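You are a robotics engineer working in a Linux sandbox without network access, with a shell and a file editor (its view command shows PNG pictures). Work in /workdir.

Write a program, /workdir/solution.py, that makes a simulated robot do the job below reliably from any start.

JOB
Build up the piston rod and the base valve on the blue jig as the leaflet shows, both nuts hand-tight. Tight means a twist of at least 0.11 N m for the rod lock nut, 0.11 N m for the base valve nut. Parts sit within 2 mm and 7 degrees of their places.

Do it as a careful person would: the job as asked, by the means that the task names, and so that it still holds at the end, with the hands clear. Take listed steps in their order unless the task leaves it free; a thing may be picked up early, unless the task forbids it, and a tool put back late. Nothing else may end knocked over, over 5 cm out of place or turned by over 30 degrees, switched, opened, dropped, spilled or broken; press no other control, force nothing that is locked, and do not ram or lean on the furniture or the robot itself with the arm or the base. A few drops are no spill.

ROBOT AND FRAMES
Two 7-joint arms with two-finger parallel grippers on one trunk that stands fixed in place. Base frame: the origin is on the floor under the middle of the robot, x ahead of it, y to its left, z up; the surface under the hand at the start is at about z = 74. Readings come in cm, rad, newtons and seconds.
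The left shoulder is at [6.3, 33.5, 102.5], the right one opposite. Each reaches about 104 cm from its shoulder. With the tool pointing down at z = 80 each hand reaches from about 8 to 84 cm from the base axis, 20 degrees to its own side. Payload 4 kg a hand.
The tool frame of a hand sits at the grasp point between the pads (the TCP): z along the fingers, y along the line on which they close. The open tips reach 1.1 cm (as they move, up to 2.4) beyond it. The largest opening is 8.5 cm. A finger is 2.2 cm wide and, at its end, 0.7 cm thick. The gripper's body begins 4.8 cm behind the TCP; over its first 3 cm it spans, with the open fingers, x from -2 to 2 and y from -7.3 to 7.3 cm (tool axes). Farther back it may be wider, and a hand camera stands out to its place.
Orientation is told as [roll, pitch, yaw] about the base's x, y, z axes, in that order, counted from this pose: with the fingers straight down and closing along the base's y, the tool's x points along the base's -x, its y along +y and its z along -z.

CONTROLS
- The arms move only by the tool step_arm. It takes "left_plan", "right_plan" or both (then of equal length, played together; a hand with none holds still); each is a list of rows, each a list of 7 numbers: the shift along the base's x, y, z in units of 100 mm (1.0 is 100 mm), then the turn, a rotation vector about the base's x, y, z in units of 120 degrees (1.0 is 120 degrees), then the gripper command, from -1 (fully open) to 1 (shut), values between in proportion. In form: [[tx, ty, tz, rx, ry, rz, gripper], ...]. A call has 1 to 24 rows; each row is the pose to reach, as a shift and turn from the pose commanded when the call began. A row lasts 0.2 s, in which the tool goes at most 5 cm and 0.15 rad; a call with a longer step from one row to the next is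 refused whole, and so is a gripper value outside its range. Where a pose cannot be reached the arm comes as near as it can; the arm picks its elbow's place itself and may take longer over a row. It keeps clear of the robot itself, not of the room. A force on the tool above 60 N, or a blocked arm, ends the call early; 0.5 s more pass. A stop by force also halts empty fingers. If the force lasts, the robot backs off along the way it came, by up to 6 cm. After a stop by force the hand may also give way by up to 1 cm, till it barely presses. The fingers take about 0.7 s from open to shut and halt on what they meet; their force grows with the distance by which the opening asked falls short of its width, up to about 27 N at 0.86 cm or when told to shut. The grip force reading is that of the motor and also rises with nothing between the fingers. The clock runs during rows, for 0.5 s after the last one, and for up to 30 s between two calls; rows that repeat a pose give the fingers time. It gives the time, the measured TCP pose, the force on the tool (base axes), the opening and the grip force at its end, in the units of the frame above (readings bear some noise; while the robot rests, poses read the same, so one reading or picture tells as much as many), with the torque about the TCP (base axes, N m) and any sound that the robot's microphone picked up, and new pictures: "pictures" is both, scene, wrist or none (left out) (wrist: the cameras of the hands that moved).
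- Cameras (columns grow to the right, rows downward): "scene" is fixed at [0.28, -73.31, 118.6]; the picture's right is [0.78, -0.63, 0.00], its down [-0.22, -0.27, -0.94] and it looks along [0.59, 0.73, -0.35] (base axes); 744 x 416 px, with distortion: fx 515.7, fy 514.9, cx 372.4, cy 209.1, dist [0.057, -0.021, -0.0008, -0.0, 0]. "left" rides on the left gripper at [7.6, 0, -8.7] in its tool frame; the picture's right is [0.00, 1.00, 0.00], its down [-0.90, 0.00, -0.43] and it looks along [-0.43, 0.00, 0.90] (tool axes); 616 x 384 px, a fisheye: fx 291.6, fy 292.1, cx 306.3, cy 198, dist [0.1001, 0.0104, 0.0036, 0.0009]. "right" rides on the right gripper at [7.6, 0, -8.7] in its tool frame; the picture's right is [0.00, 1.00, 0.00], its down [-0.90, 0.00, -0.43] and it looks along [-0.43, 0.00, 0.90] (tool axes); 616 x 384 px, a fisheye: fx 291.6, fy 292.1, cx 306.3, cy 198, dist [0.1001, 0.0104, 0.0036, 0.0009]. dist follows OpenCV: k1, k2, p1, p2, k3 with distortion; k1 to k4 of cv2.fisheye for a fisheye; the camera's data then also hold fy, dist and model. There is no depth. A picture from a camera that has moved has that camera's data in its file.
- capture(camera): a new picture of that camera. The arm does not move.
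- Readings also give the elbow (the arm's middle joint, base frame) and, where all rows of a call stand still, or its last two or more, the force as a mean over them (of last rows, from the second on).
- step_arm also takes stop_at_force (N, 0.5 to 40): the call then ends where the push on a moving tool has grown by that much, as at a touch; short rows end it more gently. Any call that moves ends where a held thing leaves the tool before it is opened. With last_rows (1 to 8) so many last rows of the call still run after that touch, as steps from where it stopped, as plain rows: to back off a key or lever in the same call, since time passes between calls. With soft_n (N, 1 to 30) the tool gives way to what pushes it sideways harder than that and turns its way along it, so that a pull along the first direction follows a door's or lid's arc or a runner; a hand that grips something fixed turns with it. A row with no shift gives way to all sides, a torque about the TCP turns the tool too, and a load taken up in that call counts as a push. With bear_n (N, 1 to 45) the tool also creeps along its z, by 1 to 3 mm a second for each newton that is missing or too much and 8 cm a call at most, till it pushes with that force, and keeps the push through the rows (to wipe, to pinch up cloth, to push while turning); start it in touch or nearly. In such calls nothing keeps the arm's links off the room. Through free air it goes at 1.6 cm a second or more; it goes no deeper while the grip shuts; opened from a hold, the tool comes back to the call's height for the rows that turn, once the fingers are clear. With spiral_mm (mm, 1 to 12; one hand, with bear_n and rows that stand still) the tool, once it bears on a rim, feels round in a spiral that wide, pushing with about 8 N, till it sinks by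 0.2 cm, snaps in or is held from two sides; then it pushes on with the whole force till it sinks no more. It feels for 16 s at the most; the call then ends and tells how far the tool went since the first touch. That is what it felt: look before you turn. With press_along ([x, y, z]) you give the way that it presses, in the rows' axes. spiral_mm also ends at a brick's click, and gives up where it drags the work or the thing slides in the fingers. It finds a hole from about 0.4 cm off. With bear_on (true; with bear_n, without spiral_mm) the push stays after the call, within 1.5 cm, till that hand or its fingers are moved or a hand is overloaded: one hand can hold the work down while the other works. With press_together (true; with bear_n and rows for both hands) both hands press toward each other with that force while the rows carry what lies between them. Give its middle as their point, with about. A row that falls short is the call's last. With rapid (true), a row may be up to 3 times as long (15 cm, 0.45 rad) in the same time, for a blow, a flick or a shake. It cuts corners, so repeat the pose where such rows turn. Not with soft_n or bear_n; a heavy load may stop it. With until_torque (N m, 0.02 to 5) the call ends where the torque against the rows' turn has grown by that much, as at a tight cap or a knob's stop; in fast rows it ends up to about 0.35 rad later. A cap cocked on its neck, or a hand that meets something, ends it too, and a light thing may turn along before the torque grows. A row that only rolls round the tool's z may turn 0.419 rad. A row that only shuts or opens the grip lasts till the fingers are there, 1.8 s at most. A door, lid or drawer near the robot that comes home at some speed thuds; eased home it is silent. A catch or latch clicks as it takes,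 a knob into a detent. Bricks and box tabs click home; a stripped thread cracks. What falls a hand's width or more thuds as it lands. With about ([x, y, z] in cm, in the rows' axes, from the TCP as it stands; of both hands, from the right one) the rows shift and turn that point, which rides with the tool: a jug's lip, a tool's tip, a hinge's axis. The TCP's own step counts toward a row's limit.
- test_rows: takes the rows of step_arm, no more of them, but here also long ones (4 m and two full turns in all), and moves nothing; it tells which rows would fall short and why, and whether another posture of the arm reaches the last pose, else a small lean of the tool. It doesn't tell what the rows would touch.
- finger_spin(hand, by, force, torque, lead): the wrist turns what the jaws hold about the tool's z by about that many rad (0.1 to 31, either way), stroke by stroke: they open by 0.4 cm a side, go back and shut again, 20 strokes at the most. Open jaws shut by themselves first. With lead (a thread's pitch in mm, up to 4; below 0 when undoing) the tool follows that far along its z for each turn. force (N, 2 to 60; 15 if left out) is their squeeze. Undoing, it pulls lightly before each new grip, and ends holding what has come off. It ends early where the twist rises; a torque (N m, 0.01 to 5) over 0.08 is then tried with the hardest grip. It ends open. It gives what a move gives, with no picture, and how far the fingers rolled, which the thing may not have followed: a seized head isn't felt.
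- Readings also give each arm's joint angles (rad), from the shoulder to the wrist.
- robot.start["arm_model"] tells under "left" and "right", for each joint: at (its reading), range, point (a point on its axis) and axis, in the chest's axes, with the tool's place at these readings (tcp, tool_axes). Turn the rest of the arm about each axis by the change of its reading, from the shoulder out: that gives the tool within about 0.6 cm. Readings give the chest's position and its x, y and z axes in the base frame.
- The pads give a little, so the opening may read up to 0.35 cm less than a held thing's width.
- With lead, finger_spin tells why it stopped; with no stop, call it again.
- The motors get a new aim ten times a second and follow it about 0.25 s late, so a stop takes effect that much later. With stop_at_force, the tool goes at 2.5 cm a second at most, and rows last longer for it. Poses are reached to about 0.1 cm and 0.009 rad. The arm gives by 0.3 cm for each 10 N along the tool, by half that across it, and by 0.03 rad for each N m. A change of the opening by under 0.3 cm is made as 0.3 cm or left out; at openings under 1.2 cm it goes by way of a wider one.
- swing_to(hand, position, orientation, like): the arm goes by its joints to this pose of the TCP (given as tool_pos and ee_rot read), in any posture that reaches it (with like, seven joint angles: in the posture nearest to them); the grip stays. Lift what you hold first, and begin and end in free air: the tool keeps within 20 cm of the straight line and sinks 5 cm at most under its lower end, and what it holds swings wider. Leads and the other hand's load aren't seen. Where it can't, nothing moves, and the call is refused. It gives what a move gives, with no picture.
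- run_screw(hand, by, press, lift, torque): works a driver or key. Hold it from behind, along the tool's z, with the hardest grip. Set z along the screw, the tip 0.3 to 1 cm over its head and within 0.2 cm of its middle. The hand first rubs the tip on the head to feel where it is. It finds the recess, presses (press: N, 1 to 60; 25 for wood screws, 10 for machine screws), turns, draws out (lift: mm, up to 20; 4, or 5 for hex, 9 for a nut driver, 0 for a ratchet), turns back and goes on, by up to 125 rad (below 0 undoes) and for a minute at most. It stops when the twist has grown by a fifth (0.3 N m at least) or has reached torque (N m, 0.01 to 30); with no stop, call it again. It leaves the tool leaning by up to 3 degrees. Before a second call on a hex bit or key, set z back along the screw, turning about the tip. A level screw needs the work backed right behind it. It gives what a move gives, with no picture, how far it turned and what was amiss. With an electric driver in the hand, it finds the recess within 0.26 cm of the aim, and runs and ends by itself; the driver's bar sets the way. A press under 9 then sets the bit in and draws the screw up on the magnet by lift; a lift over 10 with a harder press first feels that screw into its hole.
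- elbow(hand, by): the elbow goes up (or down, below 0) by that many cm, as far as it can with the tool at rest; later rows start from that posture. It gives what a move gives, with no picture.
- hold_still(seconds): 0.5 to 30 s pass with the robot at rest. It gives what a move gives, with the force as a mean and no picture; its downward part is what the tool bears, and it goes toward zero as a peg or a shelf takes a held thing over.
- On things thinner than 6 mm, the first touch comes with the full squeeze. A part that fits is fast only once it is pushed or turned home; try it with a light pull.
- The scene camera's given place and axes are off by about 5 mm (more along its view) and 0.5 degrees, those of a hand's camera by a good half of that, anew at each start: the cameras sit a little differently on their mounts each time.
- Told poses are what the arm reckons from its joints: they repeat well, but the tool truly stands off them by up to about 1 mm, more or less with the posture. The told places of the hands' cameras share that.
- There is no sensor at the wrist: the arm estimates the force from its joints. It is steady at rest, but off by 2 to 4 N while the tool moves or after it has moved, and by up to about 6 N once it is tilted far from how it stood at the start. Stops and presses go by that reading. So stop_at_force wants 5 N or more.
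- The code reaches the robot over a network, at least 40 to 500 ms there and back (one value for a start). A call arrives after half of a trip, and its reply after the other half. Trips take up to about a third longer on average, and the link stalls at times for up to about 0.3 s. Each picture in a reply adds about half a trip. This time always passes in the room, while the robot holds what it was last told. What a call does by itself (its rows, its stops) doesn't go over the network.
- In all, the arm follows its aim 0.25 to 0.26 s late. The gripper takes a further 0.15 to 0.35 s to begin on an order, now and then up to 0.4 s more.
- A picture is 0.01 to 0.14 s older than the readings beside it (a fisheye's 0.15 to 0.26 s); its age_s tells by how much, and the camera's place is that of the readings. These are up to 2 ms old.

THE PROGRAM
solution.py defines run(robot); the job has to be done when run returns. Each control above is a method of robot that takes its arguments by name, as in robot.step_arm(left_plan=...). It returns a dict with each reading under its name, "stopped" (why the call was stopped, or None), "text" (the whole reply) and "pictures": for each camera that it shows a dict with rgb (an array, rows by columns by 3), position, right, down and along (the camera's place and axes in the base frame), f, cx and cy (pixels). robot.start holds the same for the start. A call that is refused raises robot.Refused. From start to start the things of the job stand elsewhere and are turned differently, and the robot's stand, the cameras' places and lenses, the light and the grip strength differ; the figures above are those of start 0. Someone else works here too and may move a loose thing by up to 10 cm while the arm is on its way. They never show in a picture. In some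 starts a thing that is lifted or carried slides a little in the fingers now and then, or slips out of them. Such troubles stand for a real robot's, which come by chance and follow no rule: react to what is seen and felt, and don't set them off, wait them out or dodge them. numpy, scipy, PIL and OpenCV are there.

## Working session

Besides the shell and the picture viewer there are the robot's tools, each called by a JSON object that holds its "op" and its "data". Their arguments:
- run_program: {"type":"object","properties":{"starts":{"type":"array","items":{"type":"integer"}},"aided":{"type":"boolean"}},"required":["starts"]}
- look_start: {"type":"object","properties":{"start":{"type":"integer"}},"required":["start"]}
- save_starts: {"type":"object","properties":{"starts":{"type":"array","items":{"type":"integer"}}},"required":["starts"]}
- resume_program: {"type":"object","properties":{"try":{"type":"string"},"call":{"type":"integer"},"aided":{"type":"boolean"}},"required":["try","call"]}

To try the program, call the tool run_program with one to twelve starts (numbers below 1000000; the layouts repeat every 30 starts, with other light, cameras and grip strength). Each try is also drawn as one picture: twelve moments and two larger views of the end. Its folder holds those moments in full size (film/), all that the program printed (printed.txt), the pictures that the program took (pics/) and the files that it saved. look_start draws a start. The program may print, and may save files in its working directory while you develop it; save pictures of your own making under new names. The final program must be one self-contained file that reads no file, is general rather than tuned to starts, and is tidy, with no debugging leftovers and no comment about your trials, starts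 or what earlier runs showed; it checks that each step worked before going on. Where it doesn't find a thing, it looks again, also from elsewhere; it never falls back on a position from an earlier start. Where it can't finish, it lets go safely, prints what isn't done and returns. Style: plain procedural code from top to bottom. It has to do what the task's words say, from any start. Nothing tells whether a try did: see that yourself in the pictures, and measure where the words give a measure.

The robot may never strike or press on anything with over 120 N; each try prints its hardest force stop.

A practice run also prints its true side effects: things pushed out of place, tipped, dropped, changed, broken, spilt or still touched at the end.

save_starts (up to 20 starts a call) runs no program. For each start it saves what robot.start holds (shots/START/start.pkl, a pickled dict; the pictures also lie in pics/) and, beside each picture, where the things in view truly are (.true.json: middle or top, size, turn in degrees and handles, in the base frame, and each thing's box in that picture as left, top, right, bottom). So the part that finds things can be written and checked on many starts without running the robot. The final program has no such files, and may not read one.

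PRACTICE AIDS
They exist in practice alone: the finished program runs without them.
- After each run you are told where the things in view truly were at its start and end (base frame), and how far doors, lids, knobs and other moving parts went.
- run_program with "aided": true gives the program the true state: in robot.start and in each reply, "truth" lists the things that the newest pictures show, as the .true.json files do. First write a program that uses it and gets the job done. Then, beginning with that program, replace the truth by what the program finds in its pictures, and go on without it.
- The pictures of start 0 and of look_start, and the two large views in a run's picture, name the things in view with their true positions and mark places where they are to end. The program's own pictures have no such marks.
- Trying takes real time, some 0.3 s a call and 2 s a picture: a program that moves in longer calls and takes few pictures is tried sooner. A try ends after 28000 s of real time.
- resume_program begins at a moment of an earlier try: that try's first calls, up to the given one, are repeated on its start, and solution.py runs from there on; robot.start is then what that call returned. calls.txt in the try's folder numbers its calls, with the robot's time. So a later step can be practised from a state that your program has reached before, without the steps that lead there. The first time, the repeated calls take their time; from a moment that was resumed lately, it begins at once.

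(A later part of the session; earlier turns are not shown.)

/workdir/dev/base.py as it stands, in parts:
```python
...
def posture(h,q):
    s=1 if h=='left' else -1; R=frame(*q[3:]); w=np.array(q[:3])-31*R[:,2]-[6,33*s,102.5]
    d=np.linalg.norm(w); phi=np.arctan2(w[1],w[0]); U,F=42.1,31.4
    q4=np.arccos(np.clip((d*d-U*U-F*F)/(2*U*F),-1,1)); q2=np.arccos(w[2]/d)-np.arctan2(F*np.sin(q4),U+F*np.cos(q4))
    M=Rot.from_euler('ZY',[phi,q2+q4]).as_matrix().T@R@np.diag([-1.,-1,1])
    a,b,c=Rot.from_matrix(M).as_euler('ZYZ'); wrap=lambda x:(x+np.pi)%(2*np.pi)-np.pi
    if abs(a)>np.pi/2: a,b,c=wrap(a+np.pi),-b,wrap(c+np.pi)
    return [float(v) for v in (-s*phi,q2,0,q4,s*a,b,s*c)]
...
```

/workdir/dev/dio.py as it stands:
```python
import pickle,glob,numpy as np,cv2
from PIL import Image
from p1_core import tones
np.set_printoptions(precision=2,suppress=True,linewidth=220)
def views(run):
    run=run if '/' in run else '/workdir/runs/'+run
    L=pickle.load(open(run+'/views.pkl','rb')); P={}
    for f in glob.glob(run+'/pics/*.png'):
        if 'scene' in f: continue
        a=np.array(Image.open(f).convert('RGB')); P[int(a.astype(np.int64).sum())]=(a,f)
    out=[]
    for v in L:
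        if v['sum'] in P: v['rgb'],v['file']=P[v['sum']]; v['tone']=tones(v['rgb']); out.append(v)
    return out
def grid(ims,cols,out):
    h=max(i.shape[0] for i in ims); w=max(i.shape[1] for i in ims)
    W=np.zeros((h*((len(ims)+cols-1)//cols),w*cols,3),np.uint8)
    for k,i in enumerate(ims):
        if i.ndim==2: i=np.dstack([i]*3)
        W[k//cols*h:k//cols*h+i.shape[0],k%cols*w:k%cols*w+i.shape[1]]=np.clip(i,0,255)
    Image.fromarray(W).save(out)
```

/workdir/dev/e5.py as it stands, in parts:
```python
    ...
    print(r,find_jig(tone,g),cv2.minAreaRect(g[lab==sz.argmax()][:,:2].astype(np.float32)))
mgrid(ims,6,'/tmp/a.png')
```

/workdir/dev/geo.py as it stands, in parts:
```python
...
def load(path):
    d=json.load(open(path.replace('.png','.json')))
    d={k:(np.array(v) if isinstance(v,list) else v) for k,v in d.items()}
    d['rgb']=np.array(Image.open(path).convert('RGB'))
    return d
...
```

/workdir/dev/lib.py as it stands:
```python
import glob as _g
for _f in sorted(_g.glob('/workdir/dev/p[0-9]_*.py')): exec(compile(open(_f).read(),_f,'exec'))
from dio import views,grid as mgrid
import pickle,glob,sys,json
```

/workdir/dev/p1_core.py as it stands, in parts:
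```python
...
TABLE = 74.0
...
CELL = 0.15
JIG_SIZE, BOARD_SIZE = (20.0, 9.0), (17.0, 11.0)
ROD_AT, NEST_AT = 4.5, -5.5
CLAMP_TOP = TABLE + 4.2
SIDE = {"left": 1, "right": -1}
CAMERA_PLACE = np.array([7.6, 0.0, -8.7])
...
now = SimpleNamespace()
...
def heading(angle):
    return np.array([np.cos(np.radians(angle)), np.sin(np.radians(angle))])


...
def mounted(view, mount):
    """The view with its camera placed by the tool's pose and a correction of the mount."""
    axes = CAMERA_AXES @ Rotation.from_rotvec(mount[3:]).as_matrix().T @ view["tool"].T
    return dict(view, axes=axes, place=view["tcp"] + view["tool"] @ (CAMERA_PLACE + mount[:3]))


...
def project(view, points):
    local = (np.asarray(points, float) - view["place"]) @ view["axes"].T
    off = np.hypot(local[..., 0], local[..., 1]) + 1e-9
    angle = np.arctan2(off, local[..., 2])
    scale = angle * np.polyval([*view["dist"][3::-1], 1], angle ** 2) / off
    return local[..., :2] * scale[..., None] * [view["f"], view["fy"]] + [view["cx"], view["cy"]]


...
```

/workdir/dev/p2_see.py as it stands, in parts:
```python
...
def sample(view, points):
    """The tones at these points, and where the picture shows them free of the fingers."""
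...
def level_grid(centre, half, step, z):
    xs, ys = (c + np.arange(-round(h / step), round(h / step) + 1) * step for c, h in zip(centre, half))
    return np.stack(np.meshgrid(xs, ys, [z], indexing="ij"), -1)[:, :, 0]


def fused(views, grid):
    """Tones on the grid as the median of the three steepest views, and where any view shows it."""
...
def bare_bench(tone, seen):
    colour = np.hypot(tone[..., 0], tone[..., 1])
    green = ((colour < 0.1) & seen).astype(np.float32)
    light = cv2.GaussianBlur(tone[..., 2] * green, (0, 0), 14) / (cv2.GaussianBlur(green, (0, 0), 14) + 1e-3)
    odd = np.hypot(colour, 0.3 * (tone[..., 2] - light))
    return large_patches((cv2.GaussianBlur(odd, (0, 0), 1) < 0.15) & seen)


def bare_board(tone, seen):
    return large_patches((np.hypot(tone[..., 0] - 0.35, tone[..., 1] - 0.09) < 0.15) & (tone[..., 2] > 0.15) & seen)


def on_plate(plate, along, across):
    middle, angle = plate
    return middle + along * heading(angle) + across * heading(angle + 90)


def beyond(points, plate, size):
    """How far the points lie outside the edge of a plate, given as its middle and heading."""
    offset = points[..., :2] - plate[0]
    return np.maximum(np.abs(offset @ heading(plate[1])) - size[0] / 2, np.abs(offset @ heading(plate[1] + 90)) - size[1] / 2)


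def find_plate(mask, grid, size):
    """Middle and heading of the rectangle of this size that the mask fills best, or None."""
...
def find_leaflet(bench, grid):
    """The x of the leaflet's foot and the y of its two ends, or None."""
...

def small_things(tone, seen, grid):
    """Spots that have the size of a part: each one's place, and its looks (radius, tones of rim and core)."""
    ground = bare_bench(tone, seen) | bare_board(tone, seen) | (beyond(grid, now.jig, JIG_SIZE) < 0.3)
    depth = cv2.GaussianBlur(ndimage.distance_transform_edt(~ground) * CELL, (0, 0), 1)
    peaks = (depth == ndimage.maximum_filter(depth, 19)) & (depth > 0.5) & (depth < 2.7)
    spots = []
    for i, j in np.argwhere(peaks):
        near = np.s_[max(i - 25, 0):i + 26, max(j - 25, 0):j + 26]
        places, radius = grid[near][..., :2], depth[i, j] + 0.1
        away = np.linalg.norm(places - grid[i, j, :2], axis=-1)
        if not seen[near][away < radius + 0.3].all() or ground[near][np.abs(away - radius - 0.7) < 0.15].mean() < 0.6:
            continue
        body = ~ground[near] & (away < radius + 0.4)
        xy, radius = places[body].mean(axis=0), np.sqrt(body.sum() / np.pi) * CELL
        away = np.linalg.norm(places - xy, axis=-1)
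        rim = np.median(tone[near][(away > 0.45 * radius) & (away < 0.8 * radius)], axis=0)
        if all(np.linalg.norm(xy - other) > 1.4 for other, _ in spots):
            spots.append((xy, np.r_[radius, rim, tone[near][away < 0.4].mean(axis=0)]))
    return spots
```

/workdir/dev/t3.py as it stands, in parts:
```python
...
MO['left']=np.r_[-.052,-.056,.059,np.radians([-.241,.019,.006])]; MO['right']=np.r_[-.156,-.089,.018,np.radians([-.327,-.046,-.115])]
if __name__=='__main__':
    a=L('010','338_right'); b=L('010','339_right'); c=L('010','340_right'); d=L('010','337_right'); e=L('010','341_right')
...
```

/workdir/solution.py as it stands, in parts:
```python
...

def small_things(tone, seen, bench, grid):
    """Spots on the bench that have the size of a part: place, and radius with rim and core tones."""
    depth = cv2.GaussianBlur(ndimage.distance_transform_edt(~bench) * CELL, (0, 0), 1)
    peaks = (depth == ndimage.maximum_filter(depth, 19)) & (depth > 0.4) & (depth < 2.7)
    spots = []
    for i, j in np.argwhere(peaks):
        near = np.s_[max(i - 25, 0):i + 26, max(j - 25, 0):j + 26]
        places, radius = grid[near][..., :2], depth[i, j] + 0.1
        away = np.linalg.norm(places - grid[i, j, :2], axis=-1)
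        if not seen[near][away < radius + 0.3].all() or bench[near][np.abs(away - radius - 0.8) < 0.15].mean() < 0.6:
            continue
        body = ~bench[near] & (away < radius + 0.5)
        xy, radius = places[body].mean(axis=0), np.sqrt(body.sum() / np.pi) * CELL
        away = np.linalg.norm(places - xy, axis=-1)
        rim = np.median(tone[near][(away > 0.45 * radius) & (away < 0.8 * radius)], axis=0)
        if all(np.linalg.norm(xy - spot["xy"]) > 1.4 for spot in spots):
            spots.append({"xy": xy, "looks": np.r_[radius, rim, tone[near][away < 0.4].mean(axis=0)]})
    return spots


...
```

```bash
cd /workdir/dev; python - <<'E'
s=open('p2_see.py').read()
s=s.replace("ground = bare_bench(tone, seen) | bare_board(tone, seen) | (beyond(grid, now.jig, JIG_SIZE) < 0.3)","ground = bench | (beyond(grid, now.jig, JIG_SIZE) < 0.3) | (beyond(grid, now.board, BOARD_SIZE) < 0.3)")
s=s.replace("def small_things(tone, seen, grid):","def small_things(tone, seen, bench, grid):")
s+='''

def rings(view, centres, radii):
    """Tones on level circles round each centre, as centre x radius x direction x tone."""
    angles = np.arange(0, 360, 7.5)
    offsets = np.r_[heading(angles), [0 * angles]].T * np.asarray(radii)[:, None, None]
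    pixels = project(view, np.reshape(centres, (-1, 1, 3)) + offsets.reshape(-1, 3)).astype(np.float32)
    tone = cv2.remap(view["tone"], pixels[..., 0], pixels[..., 1], cv2.INTER_LINEAR)
    return tone.reshape(-1, len(radii), len(angles), 3)


def round_centre(view, guess, inner, outer, reach):
    """The point near the guess, at its height, round which edges between these radii run most evenly."""
    centre, radii = np.array(guess, float), np.arange(inner - 0.06, outer + 0.12, 0.06)
    for half, step in ((reach, 0.12), (0.12, 0.04), (0.04, 0.01)):
        centres = level_grid(centre[:2], (half, half), step, centre[2]).reshape(-1, 3)
        tone = rings(view, centres, radii) * [1, 1, 0.6]
        edges = tone[:, 2:] - tone[:, :-2]
        edges /= np.sqrt(1 + (edges ** 2).sum(axis=-1, keepdims=True) / 0.3 ** 2)
        centre = centres[(edges.mean(axis=2) ** 2).sum(axis=(1, 2)).argmax()]
    return centre


def screw_pixel(view, guess):
    """Where the picture shows the jig's screw that is near this point, or None."""
    centre = np.array(guess)
    for _ in range(5):
        grid = level_grid(centre[:2], (0.92, 0.92), 0.04, centre[2])
        tone, clear = sample(view, grid)
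        away, blue = np.linalg.norm(grid - centre, axis=-1), tone[..., 1] - tone[..., 0]
        plate, head = np.percentile(blue[away < 0.8], 75), np.percentile(blue[away < 0.6], 10)
        weight = np.clip(2 * (plate - blue) / (plate - head + 1e-3) - 0.5, 0, 1) * (away < 0.68)
        if not clear.all() or plate - head < 0.35 or not weight.any():
            return None
        centre = np.tensordot(weight, grid) / weight.sum()
    alone = np.percentile(blue[np.abs(away - 0.7) < 0.05], 5) > 0.6 * plate + 0.4 * head
    return project(view, centre) if alone and 0.35 < weight.sum() * 0.04 ** 2 < 1.0 else None


def screws_of(jig):
    return np.array([[*on_plate(jig, along, across), SCREW_TOP] for along in (-8.8, 8.8) for across in (-3.3, 3.3)])


def fit_mount(views):
    """The camera's mount and the jig's place that best explain where the views show its screws, or None."""
    def misses(values):
        screws = screws_of((values[6:8], values[8]))
        pixels = [project(mounted(view, values[:6]), screws[k]) - pixel for view, k, pixel in sightings]
        return np.r_[np.ravel(pixels), values[:3], values[3:6] * 50]

    values = np.r_[np.zeros(6), now.jig[0], now.jig[1]]
    for _ in range(3):
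        sightings = [(view, k, screw_pixel(mounted(view, values[:6]), screw))
                     for view in views for k, screw in enumerate(screws_of((values[6:8], values[8])))]
        sightings = [sighting for sighting in sightings if sighting[2] is not None]
        if len(sightings) < 4:
            return None
        fit = optimize.least_squares(misses, values, x_scale="jac", loss="soft_l1", f_scale=0.5)
        values = fit.x
    now.debug = len(sightings), fit.fun[:-6].std()
    good = len(sightings) >= 10 and np.median(np.abs(fit.fun)) < 0.5
    return (values[:6], (values[6:8], values[8])) if good else None
'''
open('p2_see.py','w').write(s)
c=open('p1_core.py').read()
c=c.replace('CLAMP_TOP = TABLE + 4.2\n','SCREW_TOP, CLAMP_TOP = TABLE + 1.42, TABLE + 4.2\n')
open('p1_core.py','w').write(c)
E
cat > e9.py <<'E'
from lib import *
import time
out=pickle.load(open('surv.pkl','rb'))[0]; M={}
for r in (60,61,62,63,65,66,67,68,69,70,72):
    V=views(f'018_start{r}'); now.jig=out[r][0]
    for h in SIDE:
        C=[v for v in V if v['tag']=='calib' and v['hand']==h]
        f=fit_mount(C); M[r,h]=f
        print(r,h[0],len(C),now.debug[0],'%.2f'%now.debug[1],*((f[0][:3],np.degrees(f[0][3:]),f[1][0],round(f[1][1],2)) if f else ()))
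pickle.dump(M,open('mounts.pkl','wb'))
E
python e9.py
```

```text
60 l 6 21 0.13 [-0.26  0.14  0.13] [-0.18  0.24 -0.09] [59.88  2.95] 89.89
60 r 6 20 0.17 [ 0.2   0.16 -0.08] [-0.18 -0.45  0.01] [60.01  3.12] 89.86
61 l 4 15 0.09 [-0.04 -0.03  0.22] [-0.01  0.24 -0.32] [ 64.97 -11.96] 90.08
61 r 6 20 0.13 [ 0.38  0.13 -0.3 ] [-0.32  0.17  0.2 ] [ 64.97 -12.02] 89.9
62 l 6 21 0.19 [-0.16  0.07  0.36] [ 0.08 -0.2  -0.32] [64.98 -6.96] 90.05
62 r 6 19 0.09 [-0.34 -0.02  0.01] [-0.04  0.14 -0.01] [65.08 -6.96] 89.98
63 l 6 22 0.13 [-0.44  0.08  0.67] [-0.15  0.27  0.23] [60.01 -6.94] 89.87
63 r 8 28 0.11 [-0.09 -0.08 -0.12] [-0.14  0.29  0.09] [60.05 -7.  ] 90.11
65 l 6 22 0.17 [-0.49 -0.    0.42] [ 0.31 -0.09 -0.19] [59.98 -7.15] 90.35
65 r 8 28 0.16 [ 0.27 -0.03 -0.25] [-0.07 -0.03 -0.45] [60.03 -6.84] 90.11
66 l 6 22 0.12 [-0.32 -0.16  0.3 ] [-0.15 -0.04 -0.22] [64.98 -1.98] 89.95
66 r 6 20 0.18 [ 0.24 -0.34 -0.16] [-0.2  -0.32  0.11] [64.93 -1.84] 90.05
67 l 6 21 0.18 [ 0.17 -0.07  0.42] [-0.13  0.03 -0.21] [60.13  3.01] 90.07
67 r 6 19 0.18 [0.15 0.06 0.78] [-0.53 -0.23 -0.1 ] [59.97  2.97] 89.98
68 l 6 23 0.19 [ 0.11  0.01 -0.46] [-0.32 -0.27 -0.31] [59.99 -7.11] 90.17
68 r 8 29 0.21 [ 0.24  0.05 -0.62] [ 0.19 -0.01  0.29] [59.94 -6.85] 89.97
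69 l 6 21 0.18 [0.06 0.05 0.37] [-0.34  0.14  0.16] [64.94 -1.93] 89.76
69 r 6 19 0.15 [0.07 0.17 0.53] [-0.26 -0.2  -0.39] [64.95 -2.01] 89.99
70 l 6 22 0.13 [ 0.2  -0.14 -0.53] [ 0.06  0.06 -0.2 ] [65.01  3.02] 90.04
70 r 6 20 0.16 [-0.05 -0.08 -0.08] [ 0.03  0.02 -0.15] [65.11  2.94] 89.97
72 l 6 21 0.11 [0.05 0.28 0.04] [-0.12  0.09 -0.09] [60.03  2.99] 89.87
72 r 6 20 0.10 [-0.38 -0.03  0.51] [-0.16 -0.03 -0.26] [60.03  3.  ] 90.11
```

```bash
cd /workdir/dev; cat > e10.py <<'E'
from lib import *
import time
out=pickle.load(open('surv.pkl','rb'))[0]; M=pickle.load(open('mounts.pkl','rb'))
G={'foam buffer':(1.7,2.6),'striker cap':(2.2,1),'rod seal':(1.8,.9),'guide bush':(2.1,2),'rebound bumper':(1.25,1),'top-out spring':(1.1,2.6),'spring collar':(1.4,.8),'stop plate':(1.15,2.4),'small valve disc':(.95,2.1),'large valve disc':(1.35,2.1),'banded piston':(1.6,1.5),'spacer sleeve':(.9,1),'valve body':(1.8,1.1),'cone spring':(1.03,.6),'valve bolt':(.95,.7)}
E={}; PH={}; tt=[]
for r in (60,61,62,63,65,66,67,68,69,70,72):
    V=views(f'018_start{r}')
    for v in V:
        if v['tag'][0]!='hover': continue
        xy=v['tag'][1]; v=mounted(v,M[r,v['hand']][0])
        T=[t for t in v['truth'] if np.linalg.norm(xy-t['centre'][:2])<1.2 and t['name'] in G]
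        if not T:
            n=[t['name'] for t in v['truth'] if np.linalg.norm(xy-t['centre'][:2])<1.2]
            if n: E.setdefault('other '+n[0],[]).append([0,0])
            continue
        t=T[0]; R,h=G[t['name']]; t0=time.time()
        c=round_centre(v,[*xy,74+h],.35,R+.15,.96); tt.append(time.time()-t0)
        e=c[:2]-t['centre'][:2]; E.setdefault(t['name'],[]).append(e); PH.setdefault((r,v['hand']),[]).append(e)
for n,e in E.items(): print(n,len(e),np.mean(e,0),np.std(e,0),np.abs(e).max().round(2))
for n,e in PH.items(): print(n,len(e),np.mean(e,0),np.std(e,0),(M[n][1][0]+[2.5,-.5])%5-2.5)
print(np.mean(tt))
E
python e10.py
```

```text
rod seal 11 [-0.03 -0.  ] [0.07 0.06] 0.15
guide bush 10 [-0.01  0.01] [0.09 0.08] 0.15
striker cap 8 [-0.07  0.01] [0.06 0.1 ] 0.22
foam buffer 11 [ 0.   -0.04] [0.1  0.07] 0.27
spring collar 10 [-0.03  0.03] [0.08 0.06] 0.16
valve body 10 [0.01 0.03] [0.08 0.11] 0.32
rebound bumper 11 [-0.02  0.02] [0.06 0.12] 0.26
banded piston 9 [-0.01 -0.01] [0.08 0.09] 0.19
spacer sleeve 10 [0.03 0.06] [0.09 0.08] 0.23
top-out spring 10 [-0.02  0.  ] [0.11 0.1 ] 0.19
large valve disc 33 [0.   0.02] [0.07 0.11] 0.29
stop plate 11 [0.02 0.01] [0.09 0.09] 0.2
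small valve disc 22 [0.01 0.04] [0.08 0.11] 0.28
cone spring 1 [-0.06  0.01] [0. 0.] 0.06
(60, 'left') 5 [-0.07 -0.05] [0.04 0.03] [-0.12 -0.05]
(60, 'right') 11 [0.1 0.1] [0.05 0.04] [0.01 0.12]
(61, 'left') 7 [-0.12  0.05] [0.05 0.06] [-0.03  0.04]
(61, 'right') 9 [-0.07 -0.01] [0.03 0.03] [-0.03 -0.02]
(62, 'left') 6 [-0.08 -0.05] [0.03 0.04] [-0.02  0.04]
(62, 'right') 10 [ 0.06 -0.02] [0.02 0.02] [0.08 0.04]
(63, 'left') 6 [-0.04  0.03] [0.03 0.05] [0.01 0.06]
(63, 'right') 9 [-0.05 -0.07] [0.05 0.05] [ 0.05 -0.  ]
(65, 'left') 7 [-0.06 -0.11] [0.06 0.08] [-0.02 -0.15]
(65, 'right') 8 [0.06 0.14] [0.03 0.05] [0.03 0.16]
(66, 'left') 5 [-0.02  0.04] [0.03 0.04] [-0.02  0.02]
(66, 'right') 10 [0.06 0.24] [0.06 0.05] [-0.07  0.16]
(67, 'left') 5 [0.1  0.04] [0.02 0.04] [0.13 0.01]
(67, 'right') 10 [ 0.09 -0.03] [0.03 0.04] [-0.03 -0.03]
(68, 'left') 5 [ 0.1  -0.12] [0.1  0.04] [-0.01 -0.11]
(68, 'right') 9 [-0.11  0.07] [0.04 0.05] [-0.06  0.15]
(69, 'left') 6 [-0.07  0.07] [0.04 0.04] [-0.06  0.07]
(69, 'right') 9 [-0.1  0. ] [0.02 0.02] [-0.05 -0.01]
(70, 'left') 9 [-0.03 -0.  ] [0.04 0.06] [0.01 0.02]
(70, 'right') 7 [ 0.03 -0.14] [0.03 0.04] [ 0.11 -0.06]
(72, 'left') 6 [ 0.03 -0.01] [0.03 0.02] [ 0.03 -0.01]
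(72, 'right') 8 [-0.01 -0.  ] [0.03 0.03] [0.03 0.  ]
0.046072354573689536
```

```bash
cd /workdir/dev
for r in 007 008 009 010 012; do echo "## $r"; sed -n '/^def run/,$p' ../runs/${r}_start0/solution.py | cut -c1-260; done; grep -E '^(grip|entered|down|STOP)' ../runs/007_start0/printed.txt ../runs/008_start0/printed.txt | cut -d: -f2- | sed -E 's/ T \[[^]]*\]//' | cut -c1-130 | head -60
```

```text
## 007
def run(robot):
    np.set_printoptions(suppress=True,linewidth=200)
    init(robot); rod=(60.04,7.52)
    go('right',[32,-42,106,45,0])
    for name,xy,lift,w,a,zrel in [('foam',(70.5,10.7),.15,3.4,-60,82.4),('cap',(56.3,27.4),.15,4.4,-40,82.4),('seal',(47.4,29.1),.15,3.6,-60,82.4),('bush',(49.7,15.7),.8,2.8,-60,82.9),('bumper',(48.7,0),.15,2.5,-60,84.9),('collar',(74.1,19.4),.15,2.8,-40,86)]:
        print('==',name)
        pick('left',xy,74+lift,w,a); put('left',rod,94.5,zrel,lift,w,-60)
    save()
## 008
def run(robot):
    init(robot,{'left':-60,'right':45}); rod=(60.04,7.52)
    park('left')
    print('== spring'); pick('right',(73.3,-8.8),74.3,2.2,10); put('right',rod,94.5,86,.3,2.2,60); park('right')
    print('== collar'); pick('left',(74.1,19.4),74.15,2.8,-40); put('left',rod,94.5,88.6,.15,2.8,-60); park('left')
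    for name,xy,z,lift,w,a,zrel in [('stop',(65.6,-28.8),75.9,-.4,2.3,10,90.2),('small',(64.9,-17.6),75.9,-.4,1.9,10,90.7),('large',(70.5,-17.3),75.9,-.4,2.7,10,90.6),('piston',(51.7,-25.6),74,.15,3.2,30,90.8),('large',(70.8,-22.9),75.9,-.4,2.7,10,92.7),('smal
        print('==',name)
        if name=='piston':
            go('right',[45,-25,102,90,0],pictures='wrist'); xy=[t['centre'][:2] for t in S.last['truth'] if t['name']=='banded piston'][0]
        pick('right',xy,z+lift,w,a); put('right',rod,94.5,zrel,lift,w,60)
    park('right')
    save()
## 009
def run(robot):
    init(robot,{'left':-45,'right':45}); rod=(60.04,7.52); h='left'
    pick(h,(66.74,18.79),74.2,1.7,0,0)
    q=at([*rod,94.5+.2+.5],-60,0,1.7)
    go(h,[*q[:2],102,-60,0],q,step=3); settle(h,q)
    go(h,q,hold=1,pictures='both'); show(h,'over')
    go(h,q-[0,0,1.2,0,0],step=.05,stop_at_force=5,pictures='both'); show(h,'touch')
    for k in range(8):
        r=note(robot.finger_spin(hand=h,by=6.28,lead=1.25,torque=.16)); show(h,'spin'); print(r[h+'_joint angles'])
        note(robot.capture(camera=h)) if 0 else robot.capture(camera=h)
        if r['stopped']: break
    go(h,pose(h)+[0,0,4,0,0],w=4,pictures='both')
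    print([(t['name'],t['centre'],t['tilt']) for t in S.last['truth']])
    save()
## 010
def run(robot):
    init(robot,{'left':-64,'right':45}); nest=(60.03,-2.47); h='right'
    park('left')
    pick(h,(50.83,-17.06),75.0,.8,40)
    q=at([*nest,78.2+1.0+.5],60,38,.8)
    go(h,[*q[:2],102,60,38],q+[0,0,3,0,0],step=4); go(h,q,step=1); settle(h,q)
    go(h,q,hold=1,pictures='both'); show(h,'over')
    go(h,q-[0,0,1.4,0,0],step=.08,stop_at_force=5,pictures='both'); show(h,'touch'); print(q)
    q=pose(h)
    go(h,q,w=2.4,hold=2)
    go(h,q+[0,0,5,0,0],step=1.5,pictures='both'); tr('valve bolt')
    # look at base nut
    q=at([65.1,-36.5,78],0,38,1.7); go(h,[*pose(h)[:2],100,60,38],[*q[:2],100,0,38],q,hold=1,pictures='wrist')
    go(h,q+[0,4,0,0,0],hold=1,pictures='wrist')
    q=at([42.0,8.4,80],30,38,1.7); go(h,[*pose(h)[:2],102,0,38],[*q[:2],102,30,38],q,hold=1,pictures='wrist')
    go(h,q+[0,4,0,0,0],hold=1,pictures='wrist'); tr('cone spring','valve body')
    save()
## 012
def run(robot):
    init(robot,{'left':-45,'right':30}); nest=(60.04,-2.47); h='right'
    pk(h,(43.4,-32.6),74.15,3.6,70); put(h,nest,81.65,78.4,.15,3.6,60)
    pk(h,(71.28,-28.55),75.5,2.7,10); put(h,nest,81.65,80.0,-.4,2.7,60)
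    pk(h,(42.02,8.37),74.08,2.05,70); put(h,nest,81.65,79.75,.08,2.05,60)
    pk(h,(65.9,-37.09),74.15,1.7,3,0)
    q=at([*nest,81.65+.15+.5],0,0,1.7)
    go(h,[*q[:2],102,0,0],q+[0,0,3,0,0],step=3); go(h,q,step=1); settle(h,q)
    go(h,q,hold=1,pictures='both'); show(h,'over')
    go(h,q-[0,0,1.2,0,0],step=.05,stop_at_force=5,pictures='both'); show(h,'touch')
    save()
grip left t 19.8 [ 70.22  11.24  76.69 -60.14  37.99] F [3.4, 1.7, -0.6] w 2.95 15.2 q [0.117, 0.99, 0.04, 1.473, -1.199, 0.604, 1
entered left t 34.7 [ 59.75   8.09  96.14 -60.16  38.1 ] F [2.1, 2.9, -0.8] w 2.92 14.2 q [0.311, 0.492, 0.182, 1.737, -0.993, 0.7
STOP  stopped in row 10 (left hand): the force on the tool changed by as much as was asked; the commanded pose now lies on the row
down left t 37.6 [ 59.78   7.99  92.14 -60.23  37.82] F [2.8, 1.7, -0.6] w 3.31 22.8 q [0.272, 0.559, 0.126, 1.772, -1.073, 0.644,
grip left t 49.7 [ 55.96  27.71  76.58 -40.03  38.1 ] F [2.2, 0.7, -1.1] w 4.28 19.8 q [-0.01, 0.808, 0.257, 2.164, -1.965, 0.73, 
entered left t 65.1 [ 59.78   7.98  96.1  -59.69  37.87] F [0.6, 2.6, -2.0] w 4.28 26.4 q [0.321, 0.494, 0.192, 1.731, -0.991, 0.7
down left t 71.5 [ 59.8    7.98  85.01 -60.05  37.99] F [2.9, 0.9, -0.5] w 4.28 26.4 q [0.225, 0.689, 0.056, 1.831, -1.321, 0.539,
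grip left t 87.2 [ 47.19  29.55  76.65 -59.93  37.99] F [4.6, 3.5, -0.3] w 3.12 12.8 q [-0.251, 0.792, 0.195, 2.215, -1.539, 0.796
entered left t 103.3 [ 59.83   8.05  96.16 -59.9   37.99] F [4.3, 2.3, -0.1] w 3.6 24.2 q [0.281, 0.496, 0.138, 1.726, -0.962, 0.7
down left t 109.8 [ 59.74   8.    84.98 -59.9   38.04] F [3.9, 1.6, -1.8] w 3.6 24.5 q [0.169, 0.691, -0.026, 1.831, -1.281, 0.492
grip left t 121.4 [ 49.46  16.23  77.46 -59.88  37.93] F [2.2, 1.7, 0.5] w 2.88 27.3 q [0.073, 0.761, 0.087, 2.232, -1.908, 0.651,
entered left t 136.4 [ 59.69   8.01  96.93 -60.32  38.22] F [2.4, 2.7, -1.2] w 2.88 26.4 q [0.319, 0.482, 0.19, 1.726, -0.977, 0.7
STOP  stopped in row 11 (left hand): the force on the tool changed by as much as was asked; the commanded pose now lies on the row
down left t 139.5 [ 59.73   8.02  92.81 -60.22  37.99] F [2.6, 2.2, -3.0] w 2.88 26.7 q [0.274, 0.546, 0.131, 1.768, -1.065, 0.654
grip left t 155.3 [ 48.34   0.54  76.75 -60.21  38.1 ] F [2.1, 2.7, -2.5] w 2.48 23.5 q [-0.202, 1.138, -1.002, 2.114, -0.801, -0.
entered left t 170.5 [ 59.69   8.18  96.21 -59.95  37.93] F [2.0, 3.1, -1.3] w 2.48 24.2 q [0.298, 0.489, 0.161, 1.735, -0.974, 0.
down left t 175.0 [ 59.7    8.06  87.63 -59.97  37.7 ] F [3.1, 5.3, -1.4] w 2.48 23.6 q [0.202, 0.637, 0.023, 1.812, -1.176, 0.543
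grip left t 188.8 [ 73.68  19.81  76.78 -39.84  37.93] F [0.9, 1.8, -1.1] w 2.71 22.4 q [-0.012, 0.963, -0.049, 1.548, -1.326, 0.3
entered left t 205.8 [ 59.78   7.99  96.24 -60.08  37.87] F [0.8, 2.7, 0.2] w 2.71 22.0 q [0.265, 0.494, 0.113, 1.723, -0.941, 0.6
down left t 209.9 [ 59.71   8.03  88.74 -60.08  37.87] F [1.2, 2.8, 0.1] w 2.71 22.6 q [0.197, 0.616, 0.014, 1.806, -1.141, 0.548,
grip r 196.1 [72.74 -8.85 76.84  9.93 37.7 ] F [-1.3, 0.7, 0.0] w 2.16 23.2 []
entered r 212.0 [59.73  7.02 96.4  60.27 38.1 ] F [-1.6, 2.1, 0.2] w 2.16 22.6 []
down r 216.7 [59.77  6.98 88.92 59.75 38.1 ] F [-1.0, 1.7, -0.6] w 2.16 22.7 []
grip l 236.1 [ 73.64  19.82  76.79 -40.12  37.82] F [2.9, 3.2, -1.5] w 2.71 22.7 []
entered l 251.3 [ 59.78   8.    96.17 -60.11  38.22] F [2.4, 1.1, 1.6] w 2.71 22.7 []
down l 254.8 [ 59.7    8.11  91.31 -60.19  37.99] F [2.7, 1.7, -0.9] w 2.71 22.7 []
grip r 270.3 [ 65.02 -28.9   78.07   9.67  37.82] F [-0.9, 0.9, 0.6] w 2.28 24.8 []
entered r 287.3 [59.72  6.97 95.73 59.75 37.99] F [-1.4, 2.8, 1.6] w 2.28 24.5 []
down r 290.0 [59.74  6.97 92.34 60.27 37.99] F [-1.6, 1.9, 1.0] w 2.28 24.8 []
grip r 305.2 [ 64.29 -17.69  78.16  10.05  37.99] F [-0.5, -0.2, 0.7] w 1.88 21.6 []
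entered r 319.3 [59.71  7.03 95.66 60.19 38.04] F [-2.1, 2.0, 0.6] w 1.88 22.2 []
down r 321.6 [59.71  6.96 92.89 60.19 38.04] F [-1.0, 1.5, -0.1] w 1.88 21.9 []
grip r 334.5 [ 69.89 -17.45  78.09  10.    38.22] F [-0.1, 1.2, 0.4] w 2.68 23.9 []
entered r 351.4 [59.71  7.03 95.68 60.09 37.99] F [-0.6, 2.8, -0.5] w 2.68 23.9 []
down r 353.9 [59.77  7.01 92.79 60.02 37.99] F [-1.5, 1.8, -0.1] w 2.68 23.4 []
grip r 372.8 [ 51.17 -25.85  76.75  29.94  38.1 ] F [-0.6, 0.2, 3.0] w 3.12 23.5 []
entered r 390.1 [59.75  7.04 96.21 60.08 37.7 ] F [-1.1, 2.2, -0.9] w 3.12 23.6 []
down r 392.4 [59.77  7.01 93.45 59.97 38.27] F [-2.0, 1.5, 0.1] w 3.12 23.5 []
grip r 408.5 [ 70.22 -22.99  78.06   9.9   37.93] F [-1.4, 1.5, -0.2] w 2.68 24.8 []
entered r 425.1 [59.74  6.94 95.68 60.19 38.1 ] F [-1.2, 0.5, 0.7] w 2.68 24.6 []
down r 426.6 [59.75  6.99 94.89 60.19 38.1 ] F [-1.6, 2.9, 0.5] w 2.68 25.1 []
grip r 440.5 [ 64.68 -23.31  78.12  10.22  37.7 ] F [-0.7, 1.8, -0.1] w 1.88 22.5 []
entered r 455.6 [59.65  7.   95.78 60.21 38.1 ] F [0.9, 2.8, 1.2] w 1.88 22.2 []
down r 457.6 [59.69  7.02 95.07 60.19 38.1 ] F [-1.5, 1.9, 0.3] w 1.88 22.8 []
grip r 469.8 [ 55.34 -15.89  76.74 100.3   37.99] F [0.3, 1.3, 0.8] w 1.8 25.1 []
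entered r 483.2 [59.7   6.96 96.32 60.06 37.87] F [-2.8, -0.6, 1.0] w 1.8 24.5 []
down r 484.6 [59.71  6.91 95.43 60.07 37.93] F [-3.2, -1.0, 2.3] w 1.8 24.7 []
```

```bash
cd /workdir/dev; cat > e11.py <<'E'
from lib import *
out=pickle.load(open('surv.pkl','rb'))[0]; MO=pickle.load(open('mounts.pkl','rb'))
P0={'sleeve':[.95,.23,.09,-.85,.22,.09,-1],'base nut':[.96,.32,.08,-.1,.29,.08,-.6],'lock nut':[1,.26,0,-.2,.2,.2,-.5],'bolt':[1.04,.35,-.14,-.15,.35,-.1,-.15],'cone':[1.35,.52,.52,-.45,.37,.36,-.6],'spring':[1.46,0,.58,-.65,0,.59,-.8],'collar':[1.6,.35,.06,.42,.19,.05,-.6],'bumper':[1.64,.86,-.32,-.23,.65,-.17,-1],'piston':[1.89,.8,-.26,-.59,.9,-.3,-1.2],'body':[1.88,.37,.08,-.22,.35,.09,-1],'seal':[1.86,.34,.12,-.75,.16,.05,-1],'foam':[2.07,.5,-.38,.02,.5,-.4,0],'bush':[2.21,.33,.13,.05,.4,0,-.43],'cap':[2.55,1.26,.09,-.76,.64,.05,-1.15]}
G={'foam':(1.7,2.6),'cap':(2.2,1),'seal':(1.8,.9),'bush':(2.1,2),'bumper':(1.25,1),'spring':(1.1,2.6),'collar':(1.4,.8),'stop':(1.15,2.4),'small':(.95,2.1),'large':(1.35,2.1),'piston':(1.6,1.5),'sleeve':(.9,1),'body':(1.8,1.1),'cone':(1.03,.6),'bolt':(.9,.7),'base nut':(.9,.85),'lock nut':(.9,1)}
names=list(P0); M=np.array([P0[n] for n in names]); sd=np.array([.12,.06,.06,.15,.15,.15,.4])
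D={n:[] for n in G}; H=[]; K={}
for r in (60,61,62,63,65,66,67,68,69,70,72):
    V=[mounted(v,MO[r,v['hand']][0]) for v in views(f'018_start{r}')]
    g=level_grid((62,0),(42,70),CELL,74.6); tone,seen=fused(V[:12],g); bench=bare_bench(tone,seen)
    now.jig=MO[r,'left'][1]; now.board=find_plate(bare_board(tone,seen),g,BOARD_SIZE); S=small_things(tone,seen,bench,g)
    C=(((np.array([s[1] for s in S])[:,None]-M)/sd)**2).sum(-1); I,J=optimize.linear_sum_assignment(C)
    C2=C.copy(); C2[I,J]=99
    print(r,len(S),'worst %.0f'%C[I,J].max(),'min margin %.0f'%(C2[I].min(1)-C[I,J]).min(),[(S[i][0].round(),round(C[i].min())) for i in range(len(S)) if i not in I][:3])
    L=[(names[j],S[i][0]) for i,j in zip(I,J)]
    for i,j in zip(I,J): D[names[j]].append(S[i][1])
    for a in (-5.6,0,5.6):
        for b in (-2.8,2.8):
            p=on_plate(now.board,a,b); gg=level_grid(p,(1.5,1.5),.1,76.1); tt,_=fused(V[:12],gg); rr=np.linalg.norm(gg[...,:2]-p,axis=-1)
            t=np.median(tt[(rr>.55)&(rr<.85)],0); T=[x for v in V[:12] for x in v['truth'] if np.linalg.norm(p-x['centre'][:2])<1.5]
            n=T[0]['name'].split()[0]; D[n].append(np.r_[np.linalg.norm(p-T[0]['centre'][:2]),t]); L.append((n,p))
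    K[r]=(now.jig,now.board,find_leaflet(bench,g),L)
    for v in V:
        if v['tag'][0]!='hover': continue
        n,p=min(L,key=lambda l:np.linalg.norm(l[1]-v['tag'][1]))
        if np.linalg.norm(p-v['tag'][1])<1.5: H.append((r,n,p,{k:x for k,x in v.items() if k!='truth'}))
for n in D: print(n,np.mean(D[n],0),np.std(D[n],0))
pickle.dump(K,open('stock.pkl','wb')); 
for h in H: h[3]['tone']=h[3]['tone'][150:384,150:466].copy(); h[3]['rgb']=h[3]['rgb'][150:384,150:466].copy(); h[3]['cx']-=150; h[3]['cy']-=150
pickle.dump((G,H),open('hover.pkl','wb'))
E
python e11.py
```

```text
60 14 worst 2 min margin 3 []
61 14 worst 3 min margin 2 []
62 15 worst 2 min margin 1 [(array([103., -68.]), 17)]
63 14 worst 2 min margin 3 []
65 14 worst 4 min margin 3 []
66 14 worst 2 min margin 4 []
67 14 worst 2 min margin 3 []
68 14 worst 3 min margin 2 []
69 14 worst 5 min margin 2 []
70 14 worst 5 min margin 1 []
72 14 worst 11 min margin 2 []
foam [ 2.08  0.5  -0.38  0.02  0.51 -0.4   0.04] [0.08 0.01 0.01 0.05 0.01 0.02 0.11]
cap [ 2.55  1.28  0.1  -0.76  0.56  0.05 -1.17] [0.02 0.05 0.   0.05 0.07 0.01 0.08]
seal [ 1.88  0.34  0.12 -0.7   0.14  0.05 -1.02] [0.02 0.   0.01 0.09 0.02 0.01 0.06]
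bush [ 2.22  0.34  0.13  0.07  0.41 -0.02 -0.41] [0.03 0.01 0.01 0.1  0.02 0.03 0.3 ]
bumper [ 1.66  0.87 -0.32 -0.21  0.57 -0.13 -1.02] [0.03 0.06 0.06 0.02 0.09 0.04 0.12]
spring [ 1.47 -0.02  0.59 -0.65  0.01  0.59 -0.78] [0.05 0.01 0.02 0.07 0.01 0.04 0.09]
collar [ 1.61  0.37  0.07  0.44  0.15  0.04 -0.67] [0.03 0.01 0.01 0.02 0.03 0.01 0.08]
stop [0.18 0.36 0.12 0.05] [0.1 0.  0.  0.1]
small [ 0.18  0.49 -0.25 -0.1 ] [0.09 0.02 0.05 0.11]
large [ 0.19  0.    0.56 -0.15] [0.08 0.03 0.07 0.14]
piston [ 1.88  0.81 -0.26 -0.59  0.89 -0.3  -1.16] [0.03 0.01 0.01 0.05 0.05 0.02 0.14]
sleeve [ 0.98  0.24  0.09 -0.88  0.21  0.08 -1.06] [0.02 0.01 0.   0.04 0.03 0.01 0.06]
body [ 1.89  0.37  0.08 -0.21  0.34  0.09 -1.09] [0.02 0.   0.   0.04 0.02 0.02 0.13]
cone [ 1.36  0.56  0.55 -0.48  0.31  0.31 -0.62] [0.02 0.02 0.02 0.03 0.07 0.07 0.06]
bolt [ 1.05  0.35 -0.15 -0.18  0.35 -0.14 -0.36] [0.02 0.01 0.01 0.08 0.01 0.02 0.06]
base nut [ 0.98  0.32  0.08 -0.07  0.28  0.08 -0.63] [0.03 0.01 0.   0.08 0.02 0.01 0.09]
lock nut [ 1.01  0.29  0.04 -0.21  0.22  0.27 -0.54] [0.04 0.02 0.04 0.08 0.04 0.05 0.11]
```

```bash
cd /workdir/dev; cat > e12.py <<'E'
from lib import *
G,H=pickle.load(open('hover.pkl','rb')); D={n:[] for n in G}; ims=[]
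def corners_of(view,centre,radius):
    tone=rings(view,centre,[radius-.06,radius,radius+.06,radius+.4])[0]*[1,1,.4]
    off=np.linalg.norm(tone[:3]-np.median(tone[3],axis=0),axis=-1).mean(0)
    z=(off*np.exp(6j*np.radians(np.arange(0,360,7.5)))).mean()
    return np.degrees(np.angle(z))/6,abs(z)
for r,n,p,v in H:
    R,h=G[n]
    c=round_centre(v,[*p,74+(4.1 if n=='bolt' else h)],.2 if n=='bolt' else .35,.5 if n=='bolt' else R+.15,.96)
    c[2]=74+h
    t=np.median(rings(v,c,[.6*R,.82*R,R+.3])[0],axis=1)
    D[n].append(np.r_[t.ravel(),np.linalg.norm(c[:2]-p)])
    if n in('bolt','base nut','lock nut'):
        c[2]=74.7; a,s=corners_of(v,c,.92)
        g=level_grid(c[:2],(1.5,1.5),.02,c[2]); px=project(v,g).astype(np.float32); im=cv2.remap(v['rgb'],px[...,0],px[...,1],cv2.INTER_CUBIC); im=np.clip(im*1.4,0,255).astype(np.uint8)
        for k in range(6):
            q=75+heading(a+60*k)*1.08/.02; cv2.circle(im,(int(q[1]),int(q[0])),2,(255,0,0),-1)
        cv2.circle(im,(75,75),1,(255,0,0),-1); cv2.putText(im,'%d %.3f'%(r,s),(2,12),0,.4,(255,255,255)); ims.append((n,im))
for n in D: print(n,len(D[n]),np.mean(D[n],0),np.std(D[n],0)[:6])
mgrid([i for n,i in sorted(ims,key=lambda x:x[0])],11,'/tmp/a.png')
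E
python e12.py
```

```text
foam 11 [ 0.51 -0.41  0.2   0.5  -0.4   0.06  0.01 -0.   -0.16  0.12] [0.01 0.01 0.08 0.01 0.01 0.05]
cap 8 [ 1.36  0.1  -0.84  1.35  0.1  -0.83  0.01  0.   -0.17  0.11] [0.04 0.   0.03 0.04 0.   0.03]
seal 11 [ 0.34  0.13 -0.41  0.35  0.12 -0.93  0.01  0.   -0.17  0.11] [0.01 0.01 0.1  0.01 0.   0.04]
bush 10 [ 0.34  0.13 -0.02  0.33  0.15  0.04  0.01  0.   -0.18  0.06] [0.01 0.01 0.19 0.01 0.01 0.13]
bumper 11 [ 1.01 -0.5  -0.35  1.02 -0.55 -0.23  0.02  0.   -0.19  0.11] [0.03 0.02 0.06 0.04 0.04 0.05]
spring 10 [-0.05  0.52 -1.09 -0.01  0.68 -0.45  0.    0.01 -0.15  0.16] [0.02 0.03 0.06 0.01 0.01 0.06]
collar 10 [ 0.36  0.07  0.43  0.36  0.07  0.44  0.01 -0.   -0.21  0.09] [0.   0.01 0.05 0.   0.01 0.05]
stop 11 [ 0.35  0.12 -0.18  0.34  0.12 -0.18  0.34  0.09  0.27  0.14] [0.01 0.01 0.03 0.01 0.   0.03]
small 22 [ 0.56 -0.54 -0.45  0.56 -0.56 -0.46  0.34  0.09  0.27  0.15] [0.01 0.02 0.04 0.01 0.02 0.04]
large 33 [-0.07  0.64 -0.43 -0.07  0.64 -0.43  0.34  0.09  0.25  0.14] [0.01 0.01 0.04 0.01 0.01 0.04]
piston 9 [ 0.8  -0.24 -0.7   0.88 -0.38 -0.61  0.01  0.   -0.22  0.1 ] [0.01 0.01 0.08 0.01 0.01 0.07]
sleeve 10 [ 0.34  0.13 -0.95  0.31  0.12 -0.87  0.    0.   -0.18  0.08] [0.01 0.01 0.04 0.01 0.01 0.04]
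body 11 [ 0.33  0.08 -0.25  0.33  0.07 -0.2   0.    0.   -0.19  0.21] [0.1  0.03 0.1  0.1  0.02 0.07]
cone 11 [ 0.66  0.64 -0.53  0.81  0.81 -0.57  0.    0.01 -0.15  0.09] [0.02 0.02 0.03 0.01 0.01 0.04]
bolt 11 [ 0.38 -0.16 -0.27  0.4  -0.2  -0.24 -0.    0.   -0.19  0.1 ] [0.01 0.02 0.06 0.02 0.02 0.07]
base nut 10 [ 0.32  0.09 -0.11  0.29  0.08 -0.07  0.    0.   -0.19  0.1 ] [0.11 0.03 0.06 0.1  0.03 0.07]
lock nut 11 [ 0.15  0.46 -0.37  0.35 -0.15 -0.22  0.    0.   -0.19  0.09] [0.03 0.02 0.1  0.   0.02 0.06]
```

View /tmp/a.png

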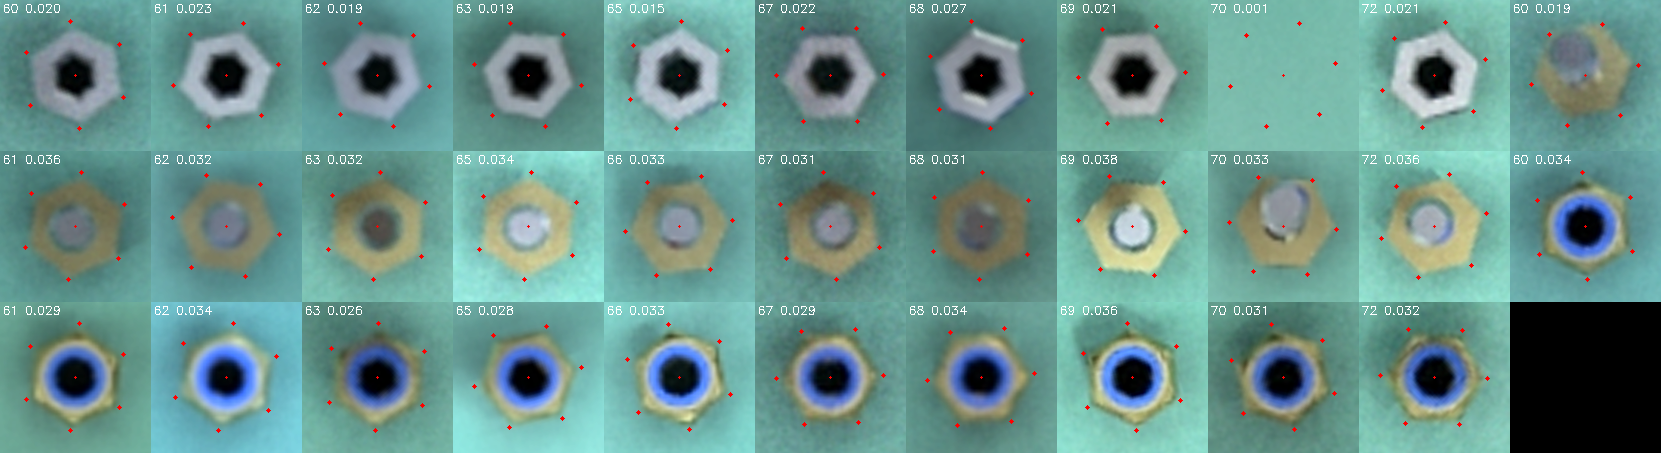

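```bash
cd /workdir/dev; cat >> p2_see.py <<'E'


def corner_heading(view, centre, radius):
    """Where a corner of the hexagon round this centre points."""
    tone = rings(view, centre, [radius - 0.06, radius, radius + 0.06, radius + 0.4])[0] * [1, 1, 0.4]
    inside = np.linalg.norm(tone[:3] - np.median(tone[3], axis=0), axis=-1).mean(axis=0)
    return np.degrees(np.angle(inside @ np.exp(6j * np.radians(np.arange(0, 360, 7.5))))) / 6
E
cat > e13.py <<'E'
from lib import *
MO=pickle.load(open('mounts.pkl','rb')); A=[];B=[]
def tile(v,c,half,lab,dots=()):
    g=level_grid(c[:2],(half,half),half/65,c[2]); px=project(v,g).astype(np.float32); im=cv2.remap(v['rgb'],px[...,0],px[...,1],cv2.INTER_CUBIC); im=np.clip(im*1.4,0,255).astype(np.uint8)
    for d in [(0,0),*dots]: q=65+np.array(d)*65/half; cv2.circle(im,(int(round(q[1])),int(round(q[0]))),1,(255,0,0),-1)
    cv2.putText(im,lab,(2,12),0,.4,(255,255,255)); return im
if __name__=='__main__':
  for r in (60,61,62,63,65,66,67,68,69,70,72):
    V=[mounted(v,MO[r,v['hand']][0]) for v in views(f'018_start{r}') if v['tag']=='calib']; o=[]
    for h in SIDE:
        jig=MO[r,h][1]; rod=on_plate(jig,4.5,0); nest=on_plate(jig,-5.5,0); W=[v for v in V if v['hand']==h]
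        v=min(W,key=lambda v:np.linalg.norm(v['place'][:2]-rod)); c=round_centre(v,[*rod,94.5],.2,.5,.48); A.append(tile(v,c,1,f'{r}{h[0]}'))
        v=min(W,key=lambda v:np.linalg.norm(v['place'][:2]-nest)); d=round_centre(v,[*nest,78.15],.8,1.7,.48); a=corner_heading(v,d,.96); B.append(tile(v,d,2,f'{r}{h[0]} {a:.0f}',[heading(a+60*k)*1.2 for k in range(6)]))
        o+=[c[:2]-rod,d[:2]-nest]
    print(r,*o)
  mgrid(A+B,11,'/tmp/a.png')
E
python e13.py
```

```text
60 [-0.02  0.08] [-0.03  0.01] [0.06 0.03] [ 0.02 -0.03]
61 [-0.09  0.09] [-0.02  0.07] [-0.07  0.01] [0.02 0.  ]
62 [ 0.02 -0.03] [-0.04  0.02] [-0.04 -0.05] [ 0.   -0.01]
63 [-0.03 -0.03] [-0.03  0.03] [-0.07 -0.06] [ 0.   -0.03]
65 [-0.04  0.08] [-0.1  -0.02] [-0.02 -0.06] [ 0.   -0.05]
66 [0.01 0.01] [-0.04 -0.02] [-0.08  0.02] [-0.01  0.01]
67 [-0.04  0.04] [-0.06  0.  ] [0.13 0.28] [-0.02  0.01]
68 [-0.04  0.09] [-0.02  0.  ] [-0.02 -0.09] [0.02 0.  ]
69 [-0.03  0.  ] [-0.03  0.02] [-0.02  0.1 ] [ 0.   -0.02]
70 [-0.08  0.07] [-0.05  0.01] [-0.05 -0.04] [-0.01 -0.01]
72 [-0.05  0.04] [-0.04 -0.01] [-0.07  0.07] [-0.02 -0.02]
```

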